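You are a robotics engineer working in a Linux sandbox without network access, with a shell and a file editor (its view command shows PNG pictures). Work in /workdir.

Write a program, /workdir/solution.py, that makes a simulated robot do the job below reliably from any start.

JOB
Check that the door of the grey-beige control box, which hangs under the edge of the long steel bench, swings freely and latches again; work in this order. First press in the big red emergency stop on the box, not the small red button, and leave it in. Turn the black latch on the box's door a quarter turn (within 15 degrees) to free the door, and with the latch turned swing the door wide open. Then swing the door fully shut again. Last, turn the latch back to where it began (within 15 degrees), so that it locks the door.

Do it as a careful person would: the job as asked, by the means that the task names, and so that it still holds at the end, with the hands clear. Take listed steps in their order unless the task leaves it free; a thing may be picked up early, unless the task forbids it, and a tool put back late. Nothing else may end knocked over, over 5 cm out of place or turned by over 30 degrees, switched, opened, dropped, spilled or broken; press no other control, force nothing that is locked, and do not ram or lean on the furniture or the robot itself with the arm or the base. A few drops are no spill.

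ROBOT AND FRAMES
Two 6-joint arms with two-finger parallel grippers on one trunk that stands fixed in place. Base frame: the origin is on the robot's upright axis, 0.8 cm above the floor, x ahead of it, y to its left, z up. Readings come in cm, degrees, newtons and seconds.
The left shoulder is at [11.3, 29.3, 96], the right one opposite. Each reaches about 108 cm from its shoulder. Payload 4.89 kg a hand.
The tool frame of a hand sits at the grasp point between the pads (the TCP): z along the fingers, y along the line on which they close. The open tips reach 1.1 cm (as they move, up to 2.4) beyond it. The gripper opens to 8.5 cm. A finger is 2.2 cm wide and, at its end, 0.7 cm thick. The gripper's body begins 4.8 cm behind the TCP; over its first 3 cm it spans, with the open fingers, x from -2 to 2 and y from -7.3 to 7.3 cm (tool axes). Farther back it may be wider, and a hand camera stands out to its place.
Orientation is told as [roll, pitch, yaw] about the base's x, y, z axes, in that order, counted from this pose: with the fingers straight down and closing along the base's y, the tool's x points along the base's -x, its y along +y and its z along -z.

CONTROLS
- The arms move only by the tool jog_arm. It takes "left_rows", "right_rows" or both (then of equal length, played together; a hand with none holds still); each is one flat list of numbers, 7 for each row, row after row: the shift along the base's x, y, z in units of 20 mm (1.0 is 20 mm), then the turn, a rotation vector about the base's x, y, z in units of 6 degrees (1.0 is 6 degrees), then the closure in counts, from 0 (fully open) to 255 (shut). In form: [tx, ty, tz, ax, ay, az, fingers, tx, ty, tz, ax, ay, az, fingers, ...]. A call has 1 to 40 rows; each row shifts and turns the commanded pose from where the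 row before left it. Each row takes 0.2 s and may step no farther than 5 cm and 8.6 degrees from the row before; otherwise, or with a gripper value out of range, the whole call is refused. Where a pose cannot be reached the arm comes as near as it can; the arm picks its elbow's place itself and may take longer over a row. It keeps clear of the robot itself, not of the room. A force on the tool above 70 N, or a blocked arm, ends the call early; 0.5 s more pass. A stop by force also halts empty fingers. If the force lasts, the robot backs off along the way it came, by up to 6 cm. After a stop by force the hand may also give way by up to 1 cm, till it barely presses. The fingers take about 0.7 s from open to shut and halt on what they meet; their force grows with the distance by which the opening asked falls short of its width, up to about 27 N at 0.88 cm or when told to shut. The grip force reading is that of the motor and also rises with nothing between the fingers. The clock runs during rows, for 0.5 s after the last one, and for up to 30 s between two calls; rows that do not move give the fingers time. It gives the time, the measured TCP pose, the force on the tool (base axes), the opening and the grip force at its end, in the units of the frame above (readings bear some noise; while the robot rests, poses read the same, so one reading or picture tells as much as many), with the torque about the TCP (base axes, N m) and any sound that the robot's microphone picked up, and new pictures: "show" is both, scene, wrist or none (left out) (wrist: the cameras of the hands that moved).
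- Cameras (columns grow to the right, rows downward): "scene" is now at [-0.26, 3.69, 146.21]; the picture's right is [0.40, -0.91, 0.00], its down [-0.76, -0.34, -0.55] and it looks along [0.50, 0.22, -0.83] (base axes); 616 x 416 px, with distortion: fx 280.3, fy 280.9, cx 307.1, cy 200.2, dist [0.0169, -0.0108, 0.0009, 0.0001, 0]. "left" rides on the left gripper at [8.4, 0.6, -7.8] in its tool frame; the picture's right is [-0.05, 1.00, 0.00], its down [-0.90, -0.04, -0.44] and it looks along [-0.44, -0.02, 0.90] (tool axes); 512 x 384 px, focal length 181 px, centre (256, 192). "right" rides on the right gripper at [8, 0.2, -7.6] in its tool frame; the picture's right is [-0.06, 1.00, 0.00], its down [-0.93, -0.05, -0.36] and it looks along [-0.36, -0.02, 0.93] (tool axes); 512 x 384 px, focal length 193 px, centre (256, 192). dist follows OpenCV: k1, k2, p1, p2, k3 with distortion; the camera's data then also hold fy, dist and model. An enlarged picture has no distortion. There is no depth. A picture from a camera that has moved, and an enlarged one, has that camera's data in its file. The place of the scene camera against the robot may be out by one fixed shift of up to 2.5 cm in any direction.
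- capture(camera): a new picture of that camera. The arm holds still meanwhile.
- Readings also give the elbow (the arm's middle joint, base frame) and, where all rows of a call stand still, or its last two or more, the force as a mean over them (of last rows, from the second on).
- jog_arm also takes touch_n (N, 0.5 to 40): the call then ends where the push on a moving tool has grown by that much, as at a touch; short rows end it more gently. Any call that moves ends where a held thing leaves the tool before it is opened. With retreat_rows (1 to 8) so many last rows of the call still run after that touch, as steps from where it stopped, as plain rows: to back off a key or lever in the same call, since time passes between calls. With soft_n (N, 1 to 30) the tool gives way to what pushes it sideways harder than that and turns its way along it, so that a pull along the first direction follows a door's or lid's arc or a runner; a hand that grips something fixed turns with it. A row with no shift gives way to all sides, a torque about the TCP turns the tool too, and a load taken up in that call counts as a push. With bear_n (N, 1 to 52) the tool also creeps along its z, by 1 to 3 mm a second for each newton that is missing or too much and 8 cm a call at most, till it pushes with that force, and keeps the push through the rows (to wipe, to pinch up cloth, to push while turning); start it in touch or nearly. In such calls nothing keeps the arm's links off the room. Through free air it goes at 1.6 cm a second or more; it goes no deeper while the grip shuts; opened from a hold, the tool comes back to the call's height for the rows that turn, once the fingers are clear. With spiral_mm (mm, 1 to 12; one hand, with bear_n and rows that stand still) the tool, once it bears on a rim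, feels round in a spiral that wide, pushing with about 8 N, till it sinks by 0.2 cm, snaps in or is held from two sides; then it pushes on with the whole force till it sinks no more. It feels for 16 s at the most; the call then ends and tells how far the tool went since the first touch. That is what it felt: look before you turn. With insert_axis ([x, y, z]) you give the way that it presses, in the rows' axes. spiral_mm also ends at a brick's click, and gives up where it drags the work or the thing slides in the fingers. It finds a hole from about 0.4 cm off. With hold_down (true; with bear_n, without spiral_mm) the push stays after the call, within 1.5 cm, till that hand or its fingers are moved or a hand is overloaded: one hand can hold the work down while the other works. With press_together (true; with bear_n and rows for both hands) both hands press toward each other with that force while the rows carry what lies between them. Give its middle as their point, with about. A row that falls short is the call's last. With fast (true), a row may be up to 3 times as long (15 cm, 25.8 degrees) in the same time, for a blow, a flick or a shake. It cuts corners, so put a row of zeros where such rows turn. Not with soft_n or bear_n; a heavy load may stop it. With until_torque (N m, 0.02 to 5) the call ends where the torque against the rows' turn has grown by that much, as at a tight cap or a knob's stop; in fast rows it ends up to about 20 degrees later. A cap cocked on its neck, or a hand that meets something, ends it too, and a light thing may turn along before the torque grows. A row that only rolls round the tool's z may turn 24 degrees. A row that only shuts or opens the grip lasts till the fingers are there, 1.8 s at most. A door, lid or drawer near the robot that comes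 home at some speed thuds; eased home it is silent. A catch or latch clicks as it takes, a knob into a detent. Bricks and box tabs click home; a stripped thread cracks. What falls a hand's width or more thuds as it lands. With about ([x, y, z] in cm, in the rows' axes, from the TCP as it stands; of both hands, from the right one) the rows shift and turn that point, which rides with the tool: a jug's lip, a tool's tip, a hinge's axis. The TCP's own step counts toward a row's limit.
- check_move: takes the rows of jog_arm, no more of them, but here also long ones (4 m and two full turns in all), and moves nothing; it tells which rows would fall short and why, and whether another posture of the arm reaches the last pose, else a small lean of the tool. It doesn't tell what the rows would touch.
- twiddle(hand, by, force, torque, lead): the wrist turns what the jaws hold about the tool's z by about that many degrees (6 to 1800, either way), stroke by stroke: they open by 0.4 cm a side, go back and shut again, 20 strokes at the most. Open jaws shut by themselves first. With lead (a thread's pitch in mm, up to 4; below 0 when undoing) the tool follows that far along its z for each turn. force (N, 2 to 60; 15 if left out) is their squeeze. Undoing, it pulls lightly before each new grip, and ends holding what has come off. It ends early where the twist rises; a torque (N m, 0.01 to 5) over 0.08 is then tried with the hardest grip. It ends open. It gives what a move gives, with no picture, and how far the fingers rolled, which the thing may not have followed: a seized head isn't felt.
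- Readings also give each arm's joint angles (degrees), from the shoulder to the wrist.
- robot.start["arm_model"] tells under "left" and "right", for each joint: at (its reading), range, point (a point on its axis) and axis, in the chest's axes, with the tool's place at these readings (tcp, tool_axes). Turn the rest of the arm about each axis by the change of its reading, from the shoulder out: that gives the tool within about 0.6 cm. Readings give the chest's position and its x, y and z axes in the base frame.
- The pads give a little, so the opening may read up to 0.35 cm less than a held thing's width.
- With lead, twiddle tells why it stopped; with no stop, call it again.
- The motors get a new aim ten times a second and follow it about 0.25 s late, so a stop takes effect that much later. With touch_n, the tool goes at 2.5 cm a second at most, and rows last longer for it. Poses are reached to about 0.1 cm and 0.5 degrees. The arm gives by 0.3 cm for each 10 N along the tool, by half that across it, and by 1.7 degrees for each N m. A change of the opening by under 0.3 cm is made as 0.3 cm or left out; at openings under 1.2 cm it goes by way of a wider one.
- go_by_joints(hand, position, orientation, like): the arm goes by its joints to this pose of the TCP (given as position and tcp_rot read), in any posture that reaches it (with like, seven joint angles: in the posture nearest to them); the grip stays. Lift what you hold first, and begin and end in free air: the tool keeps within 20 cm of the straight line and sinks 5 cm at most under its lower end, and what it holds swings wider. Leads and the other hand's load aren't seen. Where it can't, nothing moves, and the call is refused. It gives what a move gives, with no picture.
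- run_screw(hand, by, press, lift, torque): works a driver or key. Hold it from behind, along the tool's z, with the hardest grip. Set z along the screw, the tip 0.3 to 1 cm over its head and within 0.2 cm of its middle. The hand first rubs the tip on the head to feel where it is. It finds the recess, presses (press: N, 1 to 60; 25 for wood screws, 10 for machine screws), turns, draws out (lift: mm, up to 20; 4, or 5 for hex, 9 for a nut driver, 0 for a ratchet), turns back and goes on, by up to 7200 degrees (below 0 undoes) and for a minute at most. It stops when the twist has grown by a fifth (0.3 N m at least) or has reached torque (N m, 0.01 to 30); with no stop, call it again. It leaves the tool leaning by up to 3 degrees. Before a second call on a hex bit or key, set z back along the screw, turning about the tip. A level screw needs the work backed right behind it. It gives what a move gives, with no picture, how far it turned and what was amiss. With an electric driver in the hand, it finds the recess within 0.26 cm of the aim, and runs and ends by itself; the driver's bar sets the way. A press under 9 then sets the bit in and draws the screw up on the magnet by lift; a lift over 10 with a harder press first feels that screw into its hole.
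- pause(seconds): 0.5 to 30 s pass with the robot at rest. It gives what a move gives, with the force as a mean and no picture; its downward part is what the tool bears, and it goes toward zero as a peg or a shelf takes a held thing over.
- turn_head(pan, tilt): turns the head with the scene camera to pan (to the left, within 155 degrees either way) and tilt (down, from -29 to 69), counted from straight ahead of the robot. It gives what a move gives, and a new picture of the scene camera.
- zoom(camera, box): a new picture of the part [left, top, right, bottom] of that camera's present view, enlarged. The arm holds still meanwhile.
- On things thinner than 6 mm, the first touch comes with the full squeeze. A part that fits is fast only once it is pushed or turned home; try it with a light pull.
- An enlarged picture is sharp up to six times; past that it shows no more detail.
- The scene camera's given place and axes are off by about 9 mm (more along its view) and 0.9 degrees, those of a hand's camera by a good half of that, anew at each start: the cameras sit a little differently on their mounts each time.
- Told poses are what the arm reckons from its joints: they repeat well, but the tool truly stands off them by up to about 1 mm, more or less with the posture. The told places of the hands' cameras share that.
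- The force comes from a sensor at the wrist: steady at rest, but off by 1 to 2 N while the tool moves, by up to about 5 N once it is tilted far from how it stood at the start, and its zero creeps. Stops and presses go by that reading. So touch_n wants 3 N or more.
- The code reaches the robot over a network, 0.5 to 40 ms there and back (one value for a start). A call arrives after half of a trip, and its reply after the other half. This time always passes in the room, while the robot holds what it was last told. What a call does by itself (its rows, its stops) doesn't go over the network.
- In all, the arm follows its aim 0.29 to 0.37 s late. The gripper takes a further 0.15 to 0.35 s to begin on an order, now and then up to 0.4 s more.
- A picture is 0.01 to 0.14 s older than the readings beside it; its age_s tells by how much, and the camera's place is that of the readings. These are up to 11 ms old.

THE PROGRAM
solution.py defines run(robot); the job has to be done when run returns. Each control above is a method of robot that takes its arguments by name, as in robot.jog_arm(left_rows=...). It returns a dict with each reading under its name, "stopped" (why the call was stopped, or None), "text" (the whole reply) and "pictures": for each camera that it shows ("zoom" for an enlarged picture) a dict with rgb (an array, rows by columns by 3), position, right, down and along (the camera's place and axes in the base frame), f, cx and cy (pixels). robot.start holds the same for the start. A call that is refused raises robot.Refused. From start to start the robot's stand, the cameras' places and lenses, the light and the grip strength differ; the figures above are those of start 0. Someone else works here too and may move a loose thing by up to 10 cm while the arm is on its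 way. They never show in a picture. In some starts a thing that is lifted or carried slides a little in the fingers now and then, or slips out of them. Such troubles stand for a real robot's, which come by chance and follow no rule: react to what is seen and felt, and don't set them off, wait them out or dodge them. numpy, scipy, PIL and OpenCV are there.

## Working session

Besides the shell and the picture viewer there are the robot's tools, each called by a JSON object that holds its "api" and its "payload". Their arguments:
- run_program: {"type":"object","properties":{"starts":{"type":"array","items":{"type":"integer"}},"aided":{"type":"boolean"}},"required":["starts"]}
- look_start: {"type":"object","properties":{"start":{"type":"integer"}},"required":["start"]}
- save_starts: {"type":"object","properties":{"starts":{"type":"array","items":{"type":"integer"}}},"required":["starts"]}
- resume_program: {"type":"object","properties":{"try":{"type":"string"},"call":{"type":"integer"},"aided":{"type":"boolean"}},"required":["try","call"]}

Start 0 reads:
clock: 0.0
left_position: [45.68, 44.02, 82.82]
left_tcp_rot: [0.0, 0.0, 0.0]
left_ft_force: [0.0, 0.0, 0.0]
left_ft_torque: [0.0, 0.0, 0.0]
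left_opening: 8.52
left_finger_force: 0.1
left_joint angles: [-22.6, 5.1, 0.0, 137.8, 143.0, 90.0, -22.6]
left_elbow: [9.81, 42.8, 138.3]
right_position: [60.55, -5.65, 80.21]
right_tcp_rot: [0.0, 0.0, 0.1]
right_ft_force: [0.0, 0.0, 0.0]
right_ft_torque: [0.0, 0.0, 0.0]
right_opening: 8.52
right_finger_force: 0.0
right_joint angles: [21.9, 35.8, 0.0, 95.8, 131.7, 90.0, 21.8]
right_elbow: [28.82, -32.08, 130.51]
chest position: [0.01, -0.0, 95.99]
chest axes: [[1.0, 0.0, 0.0], [0.0, 1.0, 0.0], [0.0, 0.0, 1.0]]
head pan, tilt: [23.9, 56.6]
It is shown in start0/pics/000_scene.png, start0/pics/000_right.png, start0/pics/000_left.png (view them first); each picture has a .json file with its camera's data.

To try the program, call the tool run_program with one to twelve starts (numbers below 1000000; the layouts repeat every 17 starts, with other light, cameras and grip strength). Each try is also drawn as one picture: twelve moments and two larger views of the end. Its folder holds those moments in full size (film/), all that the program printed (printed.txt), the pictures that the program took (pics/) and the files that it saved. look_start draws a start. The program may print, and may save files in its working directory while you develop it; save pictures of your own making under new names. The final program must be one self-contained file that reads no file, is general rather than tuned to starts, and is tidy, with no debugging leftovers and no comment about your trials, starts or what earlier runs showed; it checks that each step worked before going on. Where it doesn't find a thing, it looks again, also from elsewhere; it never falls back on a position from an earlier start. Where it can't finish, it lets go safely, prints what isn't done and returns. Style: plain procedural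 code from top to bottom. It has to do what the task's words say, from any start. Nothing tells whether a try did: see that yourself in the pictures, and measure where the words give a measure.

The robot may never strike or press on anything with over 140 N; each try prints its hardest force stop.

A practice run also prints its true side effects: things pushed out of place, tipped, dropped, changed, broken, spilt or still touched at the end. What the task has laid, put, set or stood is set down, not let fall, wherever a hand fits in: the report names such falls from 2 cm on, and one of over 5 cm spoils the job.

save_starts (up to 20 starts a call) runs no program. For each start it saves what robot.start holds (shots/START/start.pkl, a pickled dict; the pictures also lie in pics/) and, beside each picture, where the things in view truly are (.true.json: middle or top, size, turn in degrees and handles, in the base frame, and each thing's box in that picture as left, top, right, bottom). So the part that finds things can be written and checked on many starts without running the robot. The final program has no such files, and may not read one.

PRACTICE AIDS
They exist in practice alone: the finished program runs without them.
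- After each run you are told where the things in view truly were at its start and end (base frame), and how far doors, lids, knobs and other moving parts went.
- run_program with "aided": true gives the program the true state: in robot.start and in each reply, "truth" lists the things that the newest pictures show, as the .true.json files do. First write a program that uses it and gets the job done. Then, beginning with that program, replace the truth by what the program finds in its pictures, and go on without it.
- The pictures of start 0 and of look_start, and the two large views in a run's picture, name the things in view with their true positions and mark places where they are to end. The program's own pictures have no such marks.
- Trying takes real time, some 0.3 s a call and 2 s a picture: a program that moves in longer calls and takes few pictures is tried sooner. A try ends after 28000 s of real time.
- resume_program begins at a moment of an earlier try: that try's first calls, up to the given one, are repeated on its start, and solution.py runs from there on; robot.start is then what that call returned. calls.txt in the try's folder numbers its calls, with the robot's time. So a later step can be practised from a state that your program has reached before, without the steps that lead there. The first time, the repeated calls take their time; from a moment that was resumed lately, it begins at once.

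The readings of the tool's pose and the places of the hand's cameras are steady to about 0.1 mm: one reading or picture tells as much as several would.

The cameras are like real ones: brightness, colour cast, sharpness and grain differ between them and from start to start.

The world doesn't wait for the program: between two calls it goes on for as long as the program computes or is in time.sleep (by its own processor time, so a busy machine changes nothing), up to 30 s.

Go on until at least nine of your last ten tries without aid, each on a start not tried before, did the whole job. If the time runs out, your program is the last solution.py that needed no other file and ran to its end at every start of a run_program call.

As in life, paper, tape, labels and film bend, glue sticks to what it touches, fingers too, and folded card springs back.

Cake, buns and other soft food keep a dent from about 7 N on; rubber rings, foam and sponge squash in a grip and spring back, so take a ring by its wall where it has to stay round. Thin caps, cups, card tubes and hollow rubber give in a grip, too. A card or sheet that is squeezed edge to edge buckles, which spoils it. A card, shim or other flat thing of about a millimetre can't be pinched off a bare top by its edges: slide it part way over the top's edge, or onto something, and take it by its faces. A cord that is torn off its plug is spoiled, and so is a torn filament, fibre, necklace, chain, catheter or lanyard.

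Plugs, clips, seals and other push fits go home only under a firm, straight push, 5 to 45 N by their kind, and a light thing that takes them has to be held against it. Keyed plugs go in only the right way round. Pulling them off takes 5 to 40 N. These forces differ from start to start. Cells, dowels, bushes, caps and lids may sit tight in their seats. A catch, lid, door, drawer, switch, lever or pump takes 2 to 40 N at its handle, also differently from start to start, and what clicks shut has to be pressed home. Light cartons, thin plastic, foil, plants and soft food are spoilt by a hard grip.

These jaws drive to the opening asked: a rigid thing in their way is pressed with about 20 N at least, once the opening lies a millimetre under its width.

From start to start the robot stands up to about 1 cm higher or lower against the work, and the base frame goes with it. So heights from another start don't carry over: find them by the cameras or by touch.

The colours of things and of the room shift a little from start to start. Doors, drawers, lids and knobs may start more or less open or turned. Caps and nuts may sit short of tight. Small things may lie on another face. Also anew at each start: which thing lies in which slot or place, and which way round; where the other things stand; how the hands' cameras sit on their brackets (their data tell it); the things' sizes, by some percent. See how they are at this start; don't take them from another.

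View /workdir/start0/pics/000_scene.png

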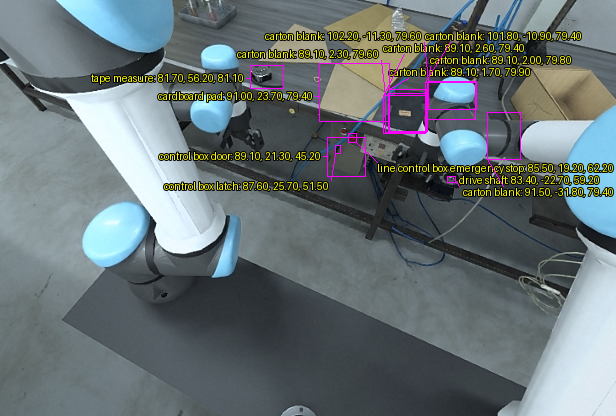

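View /workdir/start0/pics/000_right.png

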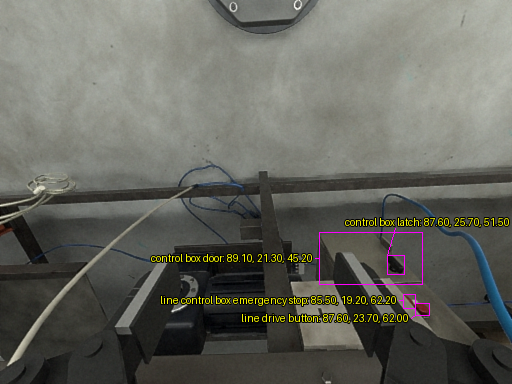

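View /workdir/start0/pics/000_left.png

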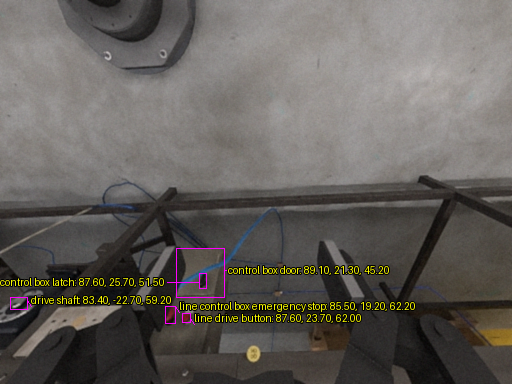

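```bash
cd /workdir; ls -laR . | head -50; for f in start0/pics/*.json; do echo $f; cat $f; echo; done; nproc; python3 -V
```

```text
.:
total 16
drwxr-xr-x  4 agent agent 4096 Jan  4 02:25 .
drwxr-xr-x 22 root  root  4096 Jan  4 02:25 ..
drwxr-xr-x  2 agent agent 4096 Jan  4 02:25 pics
drwxr-xr-x  3 agent agent 4096 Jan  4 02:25 start0

./pics:
total 8
drwxr-xr-x 2 agent agent 4096 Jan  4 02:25 .
drwxr-xr-x 4 agent agent 4096 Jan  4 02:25 ..

./start0:
total 12
drwxr-xr-x 3 agent agent 4096 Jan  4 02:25 .
drwxr-xr-x 4 agent agent 4096 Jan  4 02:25 ..
drwxr-xr-x 2 agent agent 4096 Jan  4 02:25 pics

./start0/pics:
total 932
drwxr-xr-x 2 agent agent   4096 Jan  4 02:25 .
drwxr-xr-x 3 agent agent   4096 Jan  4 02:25 ..
-rw-r--r-- 1 agent agent    195 Jan  1  1970 000_left.json
-rw-r--r-- 1 agent agent 284950 Jan  1  1970 000_left.png
-rw-r--r-- 1 agent agent    196 Jan  1  1970 000_right.json
-rw-r--r-- 1 agent agent 278320 Jan  1  1970 000_right.png
-rw-r--r-- 1 agent agent    273 Jan  1  1970 000_scene.json
-rw-r--r-- 1 agent agent 367152 Jan  1  1970 000_scene.png
start0/pics/000_left.json
{"position": [37.12, 44.62, 90.6], "right": [0.0467, 0.9989, 0.0005], "down": [0.8962, -0.0421, 0.4418], "along": [0.4413, -0.0201, -0.8972], "f": 180.8, "cx": 256.0, "cy": 192.0, "age_s": 0.112}
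start0/pics/000_right.json
{"position": [52.46, -5.52, 87.75], "right": [0.055, 0.9984, -0.0014], "down": [0.9305, -0.0507, 0.3627], "along": [0.3622, -0.0212, -0.9319], "f": 192.8, "cx": 256.0, "cy": 192.0, "age_s": 0.117}
start0/pics/000_scene.json
{"position": [-0.26, 3.69, 146.21], "right": [0.4044, -0.9146, 0.0], "down": [-0.7636, -0.3376, -0.5504], "along": [0.5034, 0.2226, -0.8349], "f": 280.3, "cx": 307.1, "cy": 200.2, "fy": 280.9, "dist": [0.0169, -0.0108, 0.0009, 0.0001, 0], "model": "radial", "age_s": 0.098}
2
Python 3.13.15
```

{"api": "save_starts", "payload": {"starts": [0,1,2,3,4,5,6,7,8,9,10,11,12,13,14,15,16]}}

```text
shots/0: start.pkl, pics/000_scene.true.json, pics/000_right.true.json, pics/000_left.true.json
shots/1: start.pkl, pics/000_scene.true.json, pics/000_right.true.json, pics/000_left.true.json
shots/2: start.pkl, pics/000_scene.true.json, pics/000_right.true.json, pics/000_left.true.json
shots/3: start.pkl, pics/000_scene.true.json, pics/000_right.true.json, pics/000_left.true.json
shots/4: start.pkl, pics/000_scene.true.json, pics/000_right.true.json, pics/000_left.true.json
shots/5: start.pkl, pics/000_scene.true.json, pics/000_right.true.json, pics/000_left.true.json
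shots/6: start.pkl, pics/000_scene.true.json, pics/000_right.true.json, pics/000_left.true.json
shots/7: start.pkl, pics/000_scene.true.json, pics/000_right.true.json, pics/000_left.true.json
shots/8: start.pkl, pics/000_scene.true.json, pics/000_right.true.json, pics/000_left.true.json
shots/9: start.pkl, pics/000_scene.true.json, pics/000_right.true.json, pics/000_left.true.json
shots/10: start.pkl, pics/000_scene.true.json, pics/000_right.true.json, pics/000_left.true.json
shots/11: start.pkl, pics/000_scene.true.json, pics/000_right.true.json, pics/000_left.true.json
shots/12: start.pkl, pics/000_scene.true.json, pics/000_right.true.json, pics/000_left.true.json
shots/13: start.pkl, pics/000_scene.true.json, pics/000_right.true.json, pics/000_left.true.json
shots/14: start.pkl, pics/000_scene.true.json, pics/000_right.true.json, pics/000_left.true.json
shots/15: start.pkl, pics/000_scene.true.json, pics/000_right.true.json, pics/000_left.true.json
shots/16: start.pkl, pics/000_scene.true.json, pics/000_right.true.json, pics/000_left.true.json
```

```bash
cd /workdir; ls shots/0 shots/0/pics; cat shots/0/pics/000_scene.true.json | python3 -m json.tool --compact; python3 -c "
import pickle
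d=pickle.load(open('shots/0/start.pkl','rb'))
for k,v in d.items():
    if k=='pictures':
        for c,p in v.items(): print(c,{a:(b.shape if a=='rgb' else b) for a,b in p.items()})
    else: print(k,':',v)
"
```

```text
shots/0:
pics
start.pkl

shots/0/pics:
000_left.json
000_left.png
000_left.true.json
000_right.json
000_right.png
000_right.true.json
000_scene.json
000_scene.png
000_scene.true.json
{"time_s":0.0,"things":[{"name":"line control box emergency stop","centre":[85.5,19.2,62.2],"handles":[[85.1,19.2,62.2]],"moves":"slides","axis":[1.0,0.0,0.0],"now":0.0,"shut_open":[0.0,0.9],"box":[348,133,356,142]},{"name":"control box latch","centre":[87.6,25.7,51.5],"handles":[[86.5,25.5,51.5]],"moves":"turns","axis":[-1.0,0.0,0.0],"pivot":[88.5,25.5,51.5],"now":0.0,"shut_open":[0.0,90.0],"box":[335,145,340,153]},{"name":"control box door","centre":[89.1,21.3,45.2],"handles":[[87.1,28.9,43.0]],"moves":"turns","axis":[0.0,0.0,1.0],"pivot":[88.5,12.8,39.2],"now":0.0,"shut_open":[0.0,100.0],"box":[327,137,365,176]},{"name":"carton blank","centre":[89.1,1.7,79.9],"size":[22.0,14.4,0.1],"yaw":-167.0,"tilt":2,"foot_top_z":[79.5,80.3],"box":[389,89,427,131]},{"name":"carton blank","centre":[89.1,2.0,79.8],"size":[22.0,14.4,0.1],"yaw":-170.0,"tilt":2,"foot_top_z":[79.4,80.2],"box":[388,93,426,131]},{"name":"carton blank","centre":[89.1,2.3,79.6],"size":[22.0,14.4,0.1],"yaw":-173.0,"tilt":1,"foot_top_z":[79.3,79.8],"box":[385,95,426,132]},{"name":"carton blank","centre":[89.1,2.6,79.4],"size":[22.0,14.4,0.1],"yaw":-176.0,"tilt":0,"foot_top_z":[79.2,79.5],"box":[383,95,425,133]},{"name":"drive shaft","centre":[83.4,-22.7,59.2],"moves":"turns","axis":[-1.0,0.0,0.0],"pivot":[84.1,-22.7,59.2],"now":0.0,"shut_open":[0.0,360.0],"box":[447,176,455,182]},{"name":"carton blank","centre":[91.5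,-31.8,79.4],"size":[22.0,9.4,0.1],"yaw":-154.0,"tilt":0,"foot_top_z":[79.4,79.5],"box":[487,112,520,159]},{"name":"tape measure","centre":[81.7,56.2,81.1],"size":[9.4,13.6,3.5],"yaw":147.0,"tilt":1,"foot_top_z":[79.2,83.0],"box":[250,65,283,88]},{"name":"carton blank","centre":[101.8,-10.9,79.4],"size":[22.0,14.4,0.1],"yaw":-148.0,"tilt":0,"foot_top_z":[79.2,79.5],"box":[425,82,475,119]},{"name":"carton blank","centre":[102.2,-11.3,79.6],"size":[22.0,14.4,0.1],"yaw":-153.0,"tilt":1,"foot_top_z":[79.4,79.8],"box":[428,81,476,109]},{"name":"cardboard pad","centre":[91.0,23.7,79.4],"size":[28.9,24.8,0.3],"yaw":-180.0,"tilt":0,"foot_top_z":[79.2,79.6],"box":[319,63,389,121]},{"name":"line drive button","centre":[87.6,23.7,62.0],"handles":[[87.1,23.7,62.0]],"moves":"slides","axis":[1.0,0.0,0.0],"now":-0.0,"shut_open":[0.0,0.4]}]}
stopped : None
text : clock: 0.0
left_position: [45.68, 44.02, 82.82]
left_tcp_rot: [0.0, 0.0, 0.0]
left_ft_force: [0.0, 0.0, 0.0]
left_ft_torque: [0.0, 0.0, 0.0]
left_opening: 8.52
left_finger_force: 0.1
left_joint angles: [-22.6, 5.1, 0.0, 137.8, 143.0, 90.0, -22.6]
left_elbow: [9.81, 42.8, 138.3]
right_position: [60.55, -5.65, 80.21]
right_tcp_rot: [0.0, 0.0, 0.1]
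right_ft_force: [0.0, 0.0, 0.0]
right_ft_torque: [0.0, 0.0, 0.0]
right_opening: 8.52
right_finger_force: 0.0
right_joint angles: [21.9, 35.8, 0.0, 95.8, 131.7, 90.0, 21.8]
right_elbow: [28.82, -32.08, 130.51]
chest position: [0.01, -0.0, 95.99]
chest axes: [[1.0, 0.0, 0.0], [0.0, 1.0, 0.0], [0.0, 0.0, 1.0]]
head pan, tilt: [23.9, 56.6]
clock : 0.0
left_position : [45.68, 44.02, 82.82]
left_tcp_rot : [0.0, 0.0, 0.0]
left_ft_force : [0.0, 0.0, 0.0]
left_ft_torque : [0.0, 0.0, 0.0]
left_opening : 8.52
left_finger_force : 0.1
left_joint angles : [-22.6, 5.1, 0.0, 137.8, 143.0, 90.0, -22.6]
left_elbow : [9.81, 42.8, 138.3]
right_position : [60.55, -5.65, 80.21]
right_tcp_rot : [0.0, 0.0, 0.1]
right_ft_force : [0.0, 0.0, 0.0]
right_ft_torque : [0.0, 0.0, 0.0]
right_opening : 8.52
right_finger_force : 0.0
right_joint angles : [21.9, 35.8, 0.0, 95.8, 131.7, 90.0, 21.8]
right_elbow : [28.82, -32.08, 130.51]
chest position : [0.01, -0.0, 95.99]
chest axes : [[1.0, 0.0, 0.0], [0.0, 1.0, 0.0], [0.0, 0.0, 1.0]]
head pan, tilt : [23.9, 56.6]
scene {'position': array([ -0.26,   3.69, 146.21]), 'right': array([ 0.4044, -0.9146,  0.    ]), 'down': array([-0.7636, -0.3376, -0.5504]), 'along': array([ 0.5034,  0.2226, -0.8349]), 'f': 280.3, 'cx': 307.1, 'cy': 200.2, 'fy': 280.9, 'dist': array([ 0.0169, -0.0108,  0.0009,  0.0001,  0.    ]), 'model': 'radial', 'age_s': 0.098, 'rgb': (416, 616, 3)}
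right {'position': array([52.46, -5.52, 87.75]), 'right': array([ 0.055 ,  0.9984, -0.0014]), 'down': array([ 0.9305, -0.0507,  0.3627]), 'along': array([ 0.3622, -0.0212, -0.9319]), 'f': 192.8, 'cx': 256.0, 'cy': 192.0, 'age_s': 0.117, 'rgb': (384, 512, 3)}
left {'position': array([37.12, 44.62, 90.6 ]), 'right': array([4.670e-02, 9.989e-01, 5.000e-04]), 'down': array([ 0.8962, -0.0421,  0.4418]), 'along': array([ 0.4413, -0.0201, -0.8972]), 'f': 180.8, 'cx': 256.0, 'cy': 192.0, 'age_s': 0.112, 'rgb': (384, 512, 3)}
arm_model : {'left': {'at': [-22.61, 5.13, 0.0, 137.84, 142.96, 90.03, -22.62], 'range': [[-170.0, 170.0], [-95.0, 112.0], [0.0, 0.0], [2.0, 164.0], [-66.0, 273.0], [-170.0, 170.0], [-175.0, 175.0]], 'point': [[6.0, 42.0, 0.0], [11.31, 29.26, 0.0], [11.31, 29.26, 0.0], [9.78, 42.82, 42.33], [31.57, 51.89, 11.03], [36.45, 40.16, 11.03], [45.68, 44.01, 1.03]], 'axis': [[0.0, 0.0, -1.0], [-0.3844, 0.9232, 0.0], [0.0, 0.0, 0.0], [-0.3844, 0.9232, 0.0], [0.3844, -0.9232, 0.0], [0.9232, 0.3844, -0.0003], [0.0005, -0.0003, 1.0]], 'slides': [False, False, False, False, False, False, False], 'tcp': [45.67, 44.02, -13.18], 'tool_axes': [[-1.0, 0.0002, 0.0005], [0.0002, 1.0, 0.0003], [-0.0005, 0.0003, -1.0]]}, 'right': {'at': [21.9, 35.8, 0.0, 95.84, 131.67, 90.02, 21.83], 'range': [[-170.0, 170.0], [-95.0, 112.0], [0.0, 0.0], [2.0, 164.0], [-66.0, 273.0], [-170.0, 170.0], [-175.0, 175.0]], 'point': [[6.0, -42.0, 0.0], [0.85, -29.2, 0.0], [0.85, -29.2, 0.0], [28.81, -32.08, 34.47], [55.99, -21.15, 8.42], [51.25, -9.37, 8.42], [60.54, -5.64, -1.57]], 'axis': [[0.0, 0.0, 1.0], [-0.3729, 0.9279, 0.0], [0.0, 0.0, 0.0], [-0.3729, 0.9279, 0.0], [0.3729, -0.9279, 0.0], [-0.9279, -0.3729, -0.0005], [0.0007, -0.0002, -1.0]], 'slides': [False, False, False, False, False, False,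 False], 'tcp': [60.55, -5.65, -15.78], 'tool_axes': [[-1.0, -0.0011, -0.0007], [-0.0011, 1.0, -0.0002], [0.0007, -0.0002, -1.0]]}}
```

```bash
cd /workdir; python3 -c "
import pickle,json,glob
for s in range(17):
    d=pickle.load(open(f'shots/{s}/start.pkl','rb'))
    print('---',s,d['left_position'],d['left_tcp_rot'],d['right_position'],d['right_tcp_rot'],[v for k,v in d.items() if 'head' in k or 'chest pos' in k])
    seen={}
    for f in glob.glob(f'shots/{s}/pics/*.true.json'):
        j=json.load(open(f))
        for t in (j if isinstance(j,list) else j.get('things',j)):
            seen[t['name']]=t
    for n,t in seen.items():
        if 'control' in n or 'button' in n: print('   ',{k:v for k,v in t.items() if k!='box'})
"
```

```text
--- 0 [45.68, 44.02, 82.82] [0.0, 0.0, 0.0] [60.55, -5.65, 80.21] [0.0, 0.0, 0.1] [[0.01, -0.0, 95.99], [23.9, 56.6]]
    {'name': 'line control box emergency stop', 'centre': [85.5, 19.2, 62.2], 'handles': [[85.1, 19.2, 62.2]], 'moves': 'slides', 'axis': [1.0, 0.0, 0.0], 'now': 0.0, 'shut_open': [0.0, 0.9]}
    {'name': 'control box latch', 'centre': [87.6, 25.7, 51.5], 'handles': [[86.5, 25.5, 51.5]], 'moves': 'turns', 'axis': [-1.0, 0.0, 0.0], 'pivot': [88.5, 25.5, 51.5], 'now': 0.0, 'shut_open': [0.0, 90.0]}
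    {'name': 'control box door', 'centre': [89.1, 21.3, 45.2], 'handles': [[87.1, 28.9, 43.0]], 'moves': 'turns', 'axis': [0.0, 0.0, 1.0], 'pivot': [88.5, 12.8, 39.2], 'now': 0.0, 'shut_open': [0.0, 100.0]}
    {'name': 'line drive button', 'centre': [87.6, 23.7, 62.0], 'handles': [[87.1, 23.7, 62.0]], 'moves': 'slides', 'axis': [1.0, 0.0, 0.0], 'now': -0.0, 'shut_open': [0.0, 0.4]}
--- 1 [58.06, 40.98, 85.5] [0.0, 0.0, 0.0] [63.74, -10.96, 81.22] [0.0, 0.0, 0.0] [[-0.01, -0.02, 96.0], [17.1, 58.0]]
    {'name': 'line control box emergency stop', 'centre': [80.4, 9.9, 63.5], 'handles': [[80.0, 9.9, 63.5]], 'moves': 'slides', 'axis': [1.0, -0.03, 0.0], 'now': 0.0, 'shut_open': [0.0, 0.9]}
    {'name': 'control box latch', 'centre': [82.7, 16.3, 52.7], 'handles': [[81.6, 16.2, 52.7]], 'moves': 'turns', 'axis': [-1.0, 0.03, 0.0], 'pivot': [83.6, 16.1, 52.7], 'now': 0.0, 'shut_open': [0.0, 90.0]}
    {'name': 'control box door', 'centre': [84.1, 11.9, 46.5], 'handles': [[82.3, 19.5, 44.2]], 'moves': 'turns', 'axis': [0.0, 0.0, 1.0], 'pivot': [83.3, 3.4, 40.5], 'now': 0.0, 'shut_open': [0.0, 100.0]}
    {'name': 'line drive button', 'centre': [82.6, 14.3, 63.2], 'handles': [[82.2, 14.3, 63.2]], 'moves': 'slides', 'axis': [1.0, -0.03, 0.0], 'now': -0.0, 'shut_open': [0.0, 0.4]}
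--- 2 [61.77, 41.74, 83.7] [-0.1, 0.0, 0.0] [56.0, -2.91, 82.73] [0.0, 0.0, -0.1] [[0.0, -0.01, 96.01], [11.9, 60.3]]
    {'name': 'line control box emergency stop', 'centre': [88.4, 17.6, 62.8], 'handles': [[88.0, 17.6, 62.8]], 'moves': 'slides', 'axis': [1.0, 0.01, 0.0], 'now': 0.0, 'shut_open': [0.0, 0.9]}
    {'name': 'control box latch', 'centre': [90.5, 24.1, 52.1], 'handles': [[89.3, 23.9, 52.0]], 'moves': 'turns', 'axis': [-1.0, -0.01, 0.0], 'pivot': [91.3, 23.9, 52.0], 'now': 0.0, 'shut_open': [0.0, 90.0]}
    {'name': 'control box door', 'centre': [92.0, 19.8, 45.8], 'handles': [[89.9, 27.3, 43.6]], 'moves': 'turns', 'axis': [0.0, 0.0, 1.0], 'pivot': [91.5, 11.2, 39.8], 'now': 0.0, 'shut_open': [0.0, 100.0]}
    {'name': 'line drive button', 'centre': [90.4, 22.1, 62.5], 'handles': [[90.0, 22.1, 62.5]], 'moves': 'slides', 'axis': [1.0, 0.01, 0.0], 'now': -0.0, 'shut_open': [0.0, 0.4]}
--- 3 [58.51, 51.01, 85.63] [-0.1, -0.1, 0.0] [60.08, -6.12, 81.24] [0.0, 0.0, 0.0] [[-0.0, 0.01, 96.0], [-9.0, 48.2]]
    {'name': 'line control box emergency stop', 'centre': [70.9, 18.0, 63.7], 'handles': [[70.5, 18.0, 63.7]], 'moves': 'slides', 'axis': [1.0, -0.01, 0.0], 'now': 0.0, 'shut_open': [0.0, 0.9]}
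    {'name': 'control box latch', 'centre': [73.1, 24.4, 53.0], 'handles': [[72.0, 24.3, 52.9]], 'moves': 'turns', 'axis': [-1.0, 0.01, 0.0], 'pivot': [74.0, 24.3, 52.9], 'now': 0.0, 'shut_open': [0.0, 90.0]}
    {'name': 'control box door', 'centre': [74.6, 20.1, 46.7], 'handles': [[72.7, 27.7, 44.5]], 'moves': 'turns', 'axis': [0.0, 0.0, 1.0], 'pivot': [73.9, 11.6, 40.7], 'now': 0.0, 'shut_open': [0.0, 100.0]}
--- 4 [58.33, 51.13, 83.46] [-0.1, 0.0, 0.0] [56.02, -1.16, 85.79] [0.0, 0.0, 0.0] [[0.01, 0.01, 96.01], [17.5, 60.9]]
    {'name': 'line control box emergency stop', 'centre': [84.8, 23.4, 62.2], 'handles': [[84.4, 23.4, 62.2]], 'moves': 'slides', 'axis': [1.0, -0.04, 0.0], 'now': 0.0, 'shut_open': [0.0, 0.9]}
    {'name': 'control box latch', 'centre': [87.2, 29.7, 51.4], 'handles': [[86.0, 29.7, 51.4]], 'moves': 'turns', 'axis': [-1.0, 0.04, 0.0], 'pivot': [88.0, 29.6, 51.4], 'now': 0.0, 'shut_open': [0.0, 90.0]}
    {'name': 'control box door', 'centre': [88.5, 25.4, 45.1], 'handles': [[86.8, 33.0, 42.9]], 'moves': 'turns', 'axis': [0.0, 0.0, 1.0], 'pivot': [87.6, 16.9, 39.2], 'now': 0.0, 'shut_open': [0.0, 100.0]}
--- 5 [58.48, 43.38, 83.16] [0.0, 0.0, 0.0] [63.84, -10.25, 82.1] [0.0, 0.0, 0.1] [[-0.0, 0.01, 96.02], [-0.1, 46.0]]
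    {'name': 'line control box emergency stop', 'centre': [78.7, 12.6, 63.4], 'handles': [[78.3, 12.6, 63.4]], 'moves': 'slides', 'axis': [0.99, -0.12, 0.0], 'now': 0.0, 'shut_open': [0.0, 0.9]}
    {'name': 'control box latch', 'centre': [81.6, 18.7, 52.7], 'handles': [[80.5, 18.7, 52.6]], 'moves': 'turns', 'axis': [-0.99, 0.12, 0.0], 'pivot': [82.4, 18.5, 52.6], 'now': 0.0, 'shut_open': [0.0, 90.0]}
    {'name': 'control box door', 'centre': [82.6, 14.3, 46.4], 'handles': [[81.4, 22.0, 44.2]], 'moves': 'turns', 'axis': [0.0, 0.0, 1.0], 'pivot': [81.0, 5.9, 40.4], 'now': 0.0, 'shut_open': [0.0, 100.0]}
    {'name': 'line drive button', 'centre': [81.3, 16.8, 63.2], 'handles': [[80.8, 16.9, 63.2]], 'moves': 'slides', 'axis': [0.99, -0.12, 0.0], 'now': -0.0, 'shut_open': [0.0, 0.4]}
--- 6 [56.1, -1.46, 85.94] [-0.1, 0.0, 0.0] [43.43, -67.08, 85.5] [0.0, 0.0, -0.1] [[-0.01, -0.01, 95.98], [-35.5, 53.7]]
    {'name': 'line control box emergency stop', 'centre': [71.6, -60.9, 62.8], 'handles': [[71.4, -60.6, 62.8]], 'moves': 'slides', 'axis': [0.64, -0.77, 0.0], 'now': 0.0, 'shut_open': [0.0, 0.9]}
    {'name': 'control box latch', 'centre': [78.0, -58.5, 52.0], 'handles': [[77.1, -57.7, 52.0]], 'moves': 'turns', 'axis': [-0.64, 0.77, 0.0], 'pivot': [78.4, -59.3, 52.0], 'now': 0.0, 'shut_open': [0.0, 90.0]}
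    {'name': 'control box door', 'centre': [75.6, -62.4, 45.7], 'handles': [[80.1, -56.0, 43.5]], 'moves': 'turns', 'axis': [0.0, 0.0, 1.0], 'pivot': [68.6, -67.3, 39.8], 'now': 0.0, 'shut_open': [0.0, 100.0]}
    {'name': 'line drive button', 'centre': [76.4, -59.7, 62.5], 'handles': [[76.1, -59.3, 62.5]], 'moves': 'slides', 'axis': [0.64, -0.77, 0.0], 'now': -0.0, 'shut_open': [0.0, 0.4]}
--- 7 [67.53, 26.93, 83.34] [0.0, 0.0, 0.0] [68.15, -25.07, 85.36] [-0.1, 0.0, -0.1] [[-0.0, 0.01, 96.0], [-3.6, 43.5]]
    {'name': 'line control box emergency stop', 'centre': [72.8, 0.9, 62.4], 'handles': [[72.4, 0.9, 62.4]], 'moves': 'slides', 'axis': [1.0, -0.05, 0.0], 'now': 0.0, 'shut_open': [0.0, 0.9]}
    {'name': 'control box latch', 'centre': [75.3, 7.2, 51.7], 'handles': [[74.2, 7.1, 51.6]], 'moves': 'turns', 'axis': [-1.0, 0.05, 0.0], 'pivot': [76.2, 7.0, 51.6], 'now': 0.0, 'shut_open': [0.0, 90.0]}
    {'name': 'control box door', 'centre': [76.6, 2.8, 45.4], 'handles': [[75.0, 10.5, 43.2]], 'moves': 'turns', 'axis': [0.0, 0.0, 1.0], 'pivot': [75.5, -5.6, 39.4], 'now': 0.0, 'shut_open': [0.0, 100.0]}
--- 8 [55.93, 42.44, 86.24] [0.0, 0.0, 0.0] [55.71, -6.07, 77.32] [-0.1, 0.0, 0.0] [[-0.01, 0.01, 96.01], [-3.7, 51.2]]
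    {'name': 'line control box emergency stop', 'centre': [79.4, 18.5, 63.3], 'handles': [[79.1, 18.5, 63.3]], 'moves': 'slides', 'axis': [1.0, -0.05, 0.0], 'now': 0.0, 'shut_open': [0.0, 0.9]}
    {'name': 'control box latch', 'centre': [81.9, 24.8, 52.6], 'handles': [[80.8, 24.7, 52.5]], 'moves': 'turns', 'axis': [-1.0, 0.05, 0.0], 'pivot': [82.8, 24.6, 52.5], 'now': 0.0, 'shut_open': [0.0, 90.0]}
    {'name': 'control box door', 'centre': [83.2, 20.4, 46.3], 'handles': [[81.6, 28.1, 44.1]], 'moves': 'turns', 'axis': [0.0, 0.0, 1.0], 'pivot': [82.1, 11.9, 40.3], 'now': 0.0, 'shut_open': [0.0, 100.0]}
--- 9 [44.09, 59.5, 79.91] [0.0, 0.0, 0.0] [55.76, 5.57, 84.91] [0.0, 0.0, 0.0] [[0.0, 0.01, 96.0], [37.3, 67.5]]
    {'name': 'line control box emergency stop', 'centre': [71.1, 26.9, 64.0], 'handles': [[70.8, 26.9, 64.0]], 'moves': 'slides', 'axis': [0.99, 0.12, 0.0], 'now': 0.0, 'shut_open': [0.0, 0.9]}
    {'name': 'control box latch', 'centre': [72.5, 33.6, 53.2], 'handles': [[71.4, 33.3, 53.2]], 'moves': 'turns', 'axis': [-0.99, -0.12, 0.0], 'pivot': [73.4, 33.5, 53.2], 'now': 0.0, 'shut_open': [0.0, 90.0]}
    {'name': 'control box door', 'centre': [74.5, 29.4, 47.0], 'handles': [[71.6, 36.7, 44.8]], 'moves': 'turns', 'axis': [0.0, 0.0, 1.0], 'pivot': [74.9, 20.9, 41.0], 'now': 0.0, 'shut_open': [0.0, 100.0]}
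    {'name': 'line drive button', 'centre': [72.7, 31.6, 63.7], 'handles': [[72.2, 31.6, 63.7]], 'moves': 'slides', 'axis': [0.99, 0.12, 0.0], 'now': -0.0, 'shut_open': [0.0, 0.4]}
--- 10 [62.75, 15.82, 81.96] [0.0, 0.0, 0.1] [57.01, -26.49, 80.74] [0.0, 0.0, 0.0] [[-0.0, 0.02, 95.99], [-17.7, 51.7]]
    {'name': 'line control box emergency stop', 'centre': [75.7, -8.4, 63.9], 'handles': [[75.3, -8.4, 63.9]], 'moves': 'slides', 'axis': [1.0, -0.03, 0.0], 'now': 0.0, 'shut_open': [0.0, 0.9]}
    {'name': 'control box latch', 'centre': [78.1, -2.0, 53.1], 'handles': [[76.9, -2.1, 53.1]], 'moves': 'turns', 'axis': [-1.0, 0.03, 0.0], 'pivot': [78.9, -2.2, 53.1], 'now': 0.0, 'shut_open': [0.0, 90.0]}
    {'name': 'control box door', 'centre': [79.4, -6.4, 46.9], 'handles': [[77.6, 1.3, 44.6]], 'moves': 'turns', 'axis': [0.0, 0.0, 1.0], 'pivot': [78.5, -14.9, 40.9], 'now': 0.0, 'shut_open': [0.0, 100.0]}
    {'name': 'line drive button', 'centre': [78.0, -3.9, 63.6], 'handles': [[77.5, -3.9, 63.6]], 'moves': 'slides', 'axis': [1.0, -0.03, 0.0], 'now': -0.0, 'shut_open': [0.0, 0.4]}
--- 11 [45.08, 52.78, 80.05] [0.0, 0.0, -0.1] [60.01, 5.0, 77.94] [0.0, 0.0, 0.0] [[-0.01, -0.03, 95.98], [11.1, 57.3]]
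    {'name': 'line control box emergency stop', 'centre': [88.0, 29.4, 63.7], 'handles': [[87.6, 29.4, 63.7]], 'moves': 'slides', 'axis': [1.0, -0.09, 0.0], 'now': 0.0, 'shut_open': [0.0, 0.9]}
    {'name': 'control box latch', 'centre': [90.7, 35.6, 52.9], 'handles': [[89.6, 35.6, 52.9]], 'moves': 'turns', 'axis': [-1.0, 0.09, 0.0], 'pivot': [91.6, 35.4, 52.9], 'now': 0.0, 'shut_open': [0.0, 90.0]}
    {'name': 'control box door', 'centre': [91.8, 31.2, 46.6], 'handles': [[90.5, 38.9, 44.4]], 'moves': 'turns', 'axis': [0.0, 0.0, 1.0], 'pivot': [90.4, 22.7, 40.7], 'now': 0.0, 'shut_open': [0.0, 100.0]}
    {'name': 'line drive button', 'centre': [90.5, 33.7, 63.4], 'handles': [[90.0, 33.7, 63.4]], 'moves': 'slides', 'axis': [1.0, -0.09, 0.0], 'now': -0.0, 'shut_open': [0.0, 0.4]}
--- 12 [61.06, 36.79, 79.99] [0.0, 0.0, 0.0] [56.46, -22.26, 82.86] [0.0, 0.0, 0.0] [[-0.02, 0.01, 96.01], [-15.8, 58.2]]
    {'name': 'line control box emergency stop', 'centre': [80.5, 1.6, 62.2], 'handles': [[80.1, 1.7, 62.2]], 'moves': 'slides', 'axis': [0.99, -0.11, 0.0], 'now': 0.0, 'shut_open': [0.0, 0.9]}
    {'name': 'control box latch', 'centre': [83.3, 7.8, 51.5], 'handles': [[82.2, 7.8, 51.4]], 'moves': 'turns', 'axis': [-0.99, 0.11, 0.0], 'pivot': [84.2, 7.5, 51.4], 'now': 0.0, 'shut_open': [0.0, 90.0]}
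    {'name': 'control box door', 'centre': [84.3, 3.3, 45.2], 'handles': [[83.2, 11.1, 43.0]], 'moves': 'turns', 'axis': [0.0, 0.0, 1.0], 'pivot': [82.8, -5.1, 39.2], 'now': 0.0, 'shut_open': [0.0, 100.0]}
--- 13 [65.59, 31.95, 79.2] [0.0, 0.0, 0.0] [65.18, -22.02, 82.32] [-0.1, 0.1, 0.1] [[-0.01, -0.02, 96.01], [16.5, 49.6]]
    {'name': 'line control box emergency stop', 'centre': [79.6, 4.5, 63.0], 'handles': [[79.2, 4.6, 63.0]], 'moves': 'slides', 'axis': [0.99, -0.1, 0.0], 'now': 0.0, 'shut_open': [0.0, 0.9]}
    {'name': 'control box latch', 'centre': [82.4, 10.7, 52.3], 'handles': [[81.2, 10.7, 52.2]], 'moves': 'turns', 'axis': [-0.99, 0.1, 0.0], 'pivot': [83.2, 10.5, 52.2], 'now': 0.0, 'shut_open': [0.0, 90.0]}
    {'name': 'control box door', 'centre': [83.4, 6.2, 46.0], 'handles': [[82.2, 14.0, 43.8]], 'moves': 'turns', 'axis': [0.0, 0.0, 1.0], 'pivot': [81.9, -2.1, 40.0], 'now': 0.0, 'shut_open': [0.0, 100.0]}
--- 14 [61.24, 20.88, 82.77] [0.0, 0.0, 0.1] [68.45, -35.12, 83.91] [0.0, 0.0, 0.0] [[-0.02, 0.02, 96.0], [-14.6, 65.2]]
    {'name': 'line control box emergency stop', 'centre': [71.2, -4.8, 62.2], 'handles': [[70.8, -4.8, 62.2]], 'moves': 'slides', 'axis': [1.0, 0.05, 0.0], 'now': 0.0, 'shut_open': [0.0, 0.9]}
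    {'name': 'control box latch', 'centre': [73.0, 1.7, 51.4], 'handles': [[71.8, 1.5, 51.4]], 'moves': 'turns', 'axis': [-1.0, -0.05, 0.0], 'pivot': [73.8, 1.6, 51.4], 'now': 0.0, 'shut_open': [0.0, 90.0]}
    {'name': 'control box door', 'centre': [74.7, -2.5, 45.2], 'handles': [[72.3, 4.9, 42.9]], 'moves': 'turns', 'axis': [0.0, 0.0, 1.0], 'pivot': [74.5, -11.1, 39.2], 'now': 0.0, 'shut_open': [0.0, 100.0]}
--- 15 [64.64, 32.73, 82.47] [0.0, 0.0, 0.0] [54.33, -13.72, 78.05] [0.0, 0.0, 0.0] [[0.0, -0.0, 96.01], [18.5, 59.2]]
    {'name': 'line control box emergency stop', 'centre': [78.5, 1.3, 63.4], 'handles': [[78.1, 1.3, 63.4]], 'moves': 'slides', 'axis': [1.0, -0.01, 0.0], 'now': 0.0, 'shut_open': [0.0, 0.9]}
    {'name': 'control box latch', 'centre': [80.7, 7.7, 52.6], 'handles': [[79.6, 7.6, 52.6]], 'moves': 'turns', 'axis': [-1.0, 0.01, 0.0], 'pivot': [81.6, 7.6, 52.6], 'now': 0.0, 'shut_open': [0.0, 90.0]}
    {'name': 'control box door', 'centre': [82.1, 3.4, 46.3], 'handles': [[80.2, 11.0, 44.1]], 'moves': 'turns', 'axis': [0.0, 0.0, 1.0], 'pivot': [81.4, -5.1, 40.4], 'now': 0.0, 'shut_open': [0.0, 100.0]}
    {'name': 'line drive button', 'centre': [80.6, 5.8, 63.0], 'handles': [[80.2, 5.8, 63.0]], 'moves': 'slides', 'axis': [1.0, -0.01, 0.0], 'now': -0.0, 'shut_open': [0.0, 0.4]}
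--- 16 [59.77, 37.57, 78.02] [0.0, 0.0, -0.1] [74.58, -25.56, 84.18] [0.0, 0.0, 0.0] [[-0.01, -0.01, 96.0], [20.6, 57.2]]
    {'name': 'line control box emergency stop', 'centre': [79.4, 0.8, 62.6], 'handles': [[79.1, 0.8, 62.6]], 'moves': 'slides', 'axis': [1.0, -0.02, 0.0], 'now': 0.0, 'shut_open': [0.0, 0.9]}
    {'name': 'control box latch', 'centre': [81.7, 7.2, 51.8], 'handles': [[80.6, 7.1, 51.8]], 'moves': 'turns', 'axis': [-1.0, 0.02, 0.0], 'pivot': [82.6, 7.0, 51.8], 'now': 0.0, 'shut_open': [0.0, 90.0]}
    {'name': 'control box door', 'centre': [83.1, 2.8, 45.5], 'handles': [[81.3, 10.5, 43.3]], 'moves': 'turns', 'axis': [0.0, 0.0, 1.0], 'pivot': [82.3, -5.7, 39.6], 'now': 0.0, 'shut_open': [0.0, 100.0]}
```

```bash
cd /workdir; mkdir -p v; python3 -c "
import pickle,json,glob,cv2,numpy as np
ims=[]
for s in range(17):
    d=pickle.load(open(f'shots/{s}/start.pkl','rb'))
    im=d['pictures']['scene']['rgb'][:,:,::-1].copy()
    cv2.putText(im,str(s),(10,30),0,1,(0,255,255),2)
    ims.append(im)
ims.append(ims[0]*0)
cv2.imwrite('v/a.png',np.vstack([np.hstack(ims[i*3:i*3+3]) for i in range(3)]))
cv2.imwrite('v/b.png',np.vstack([np.hstack(ims[i*3:i*3+3]) for i in range(3,6)]))
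"
```

```text
(no output)
```

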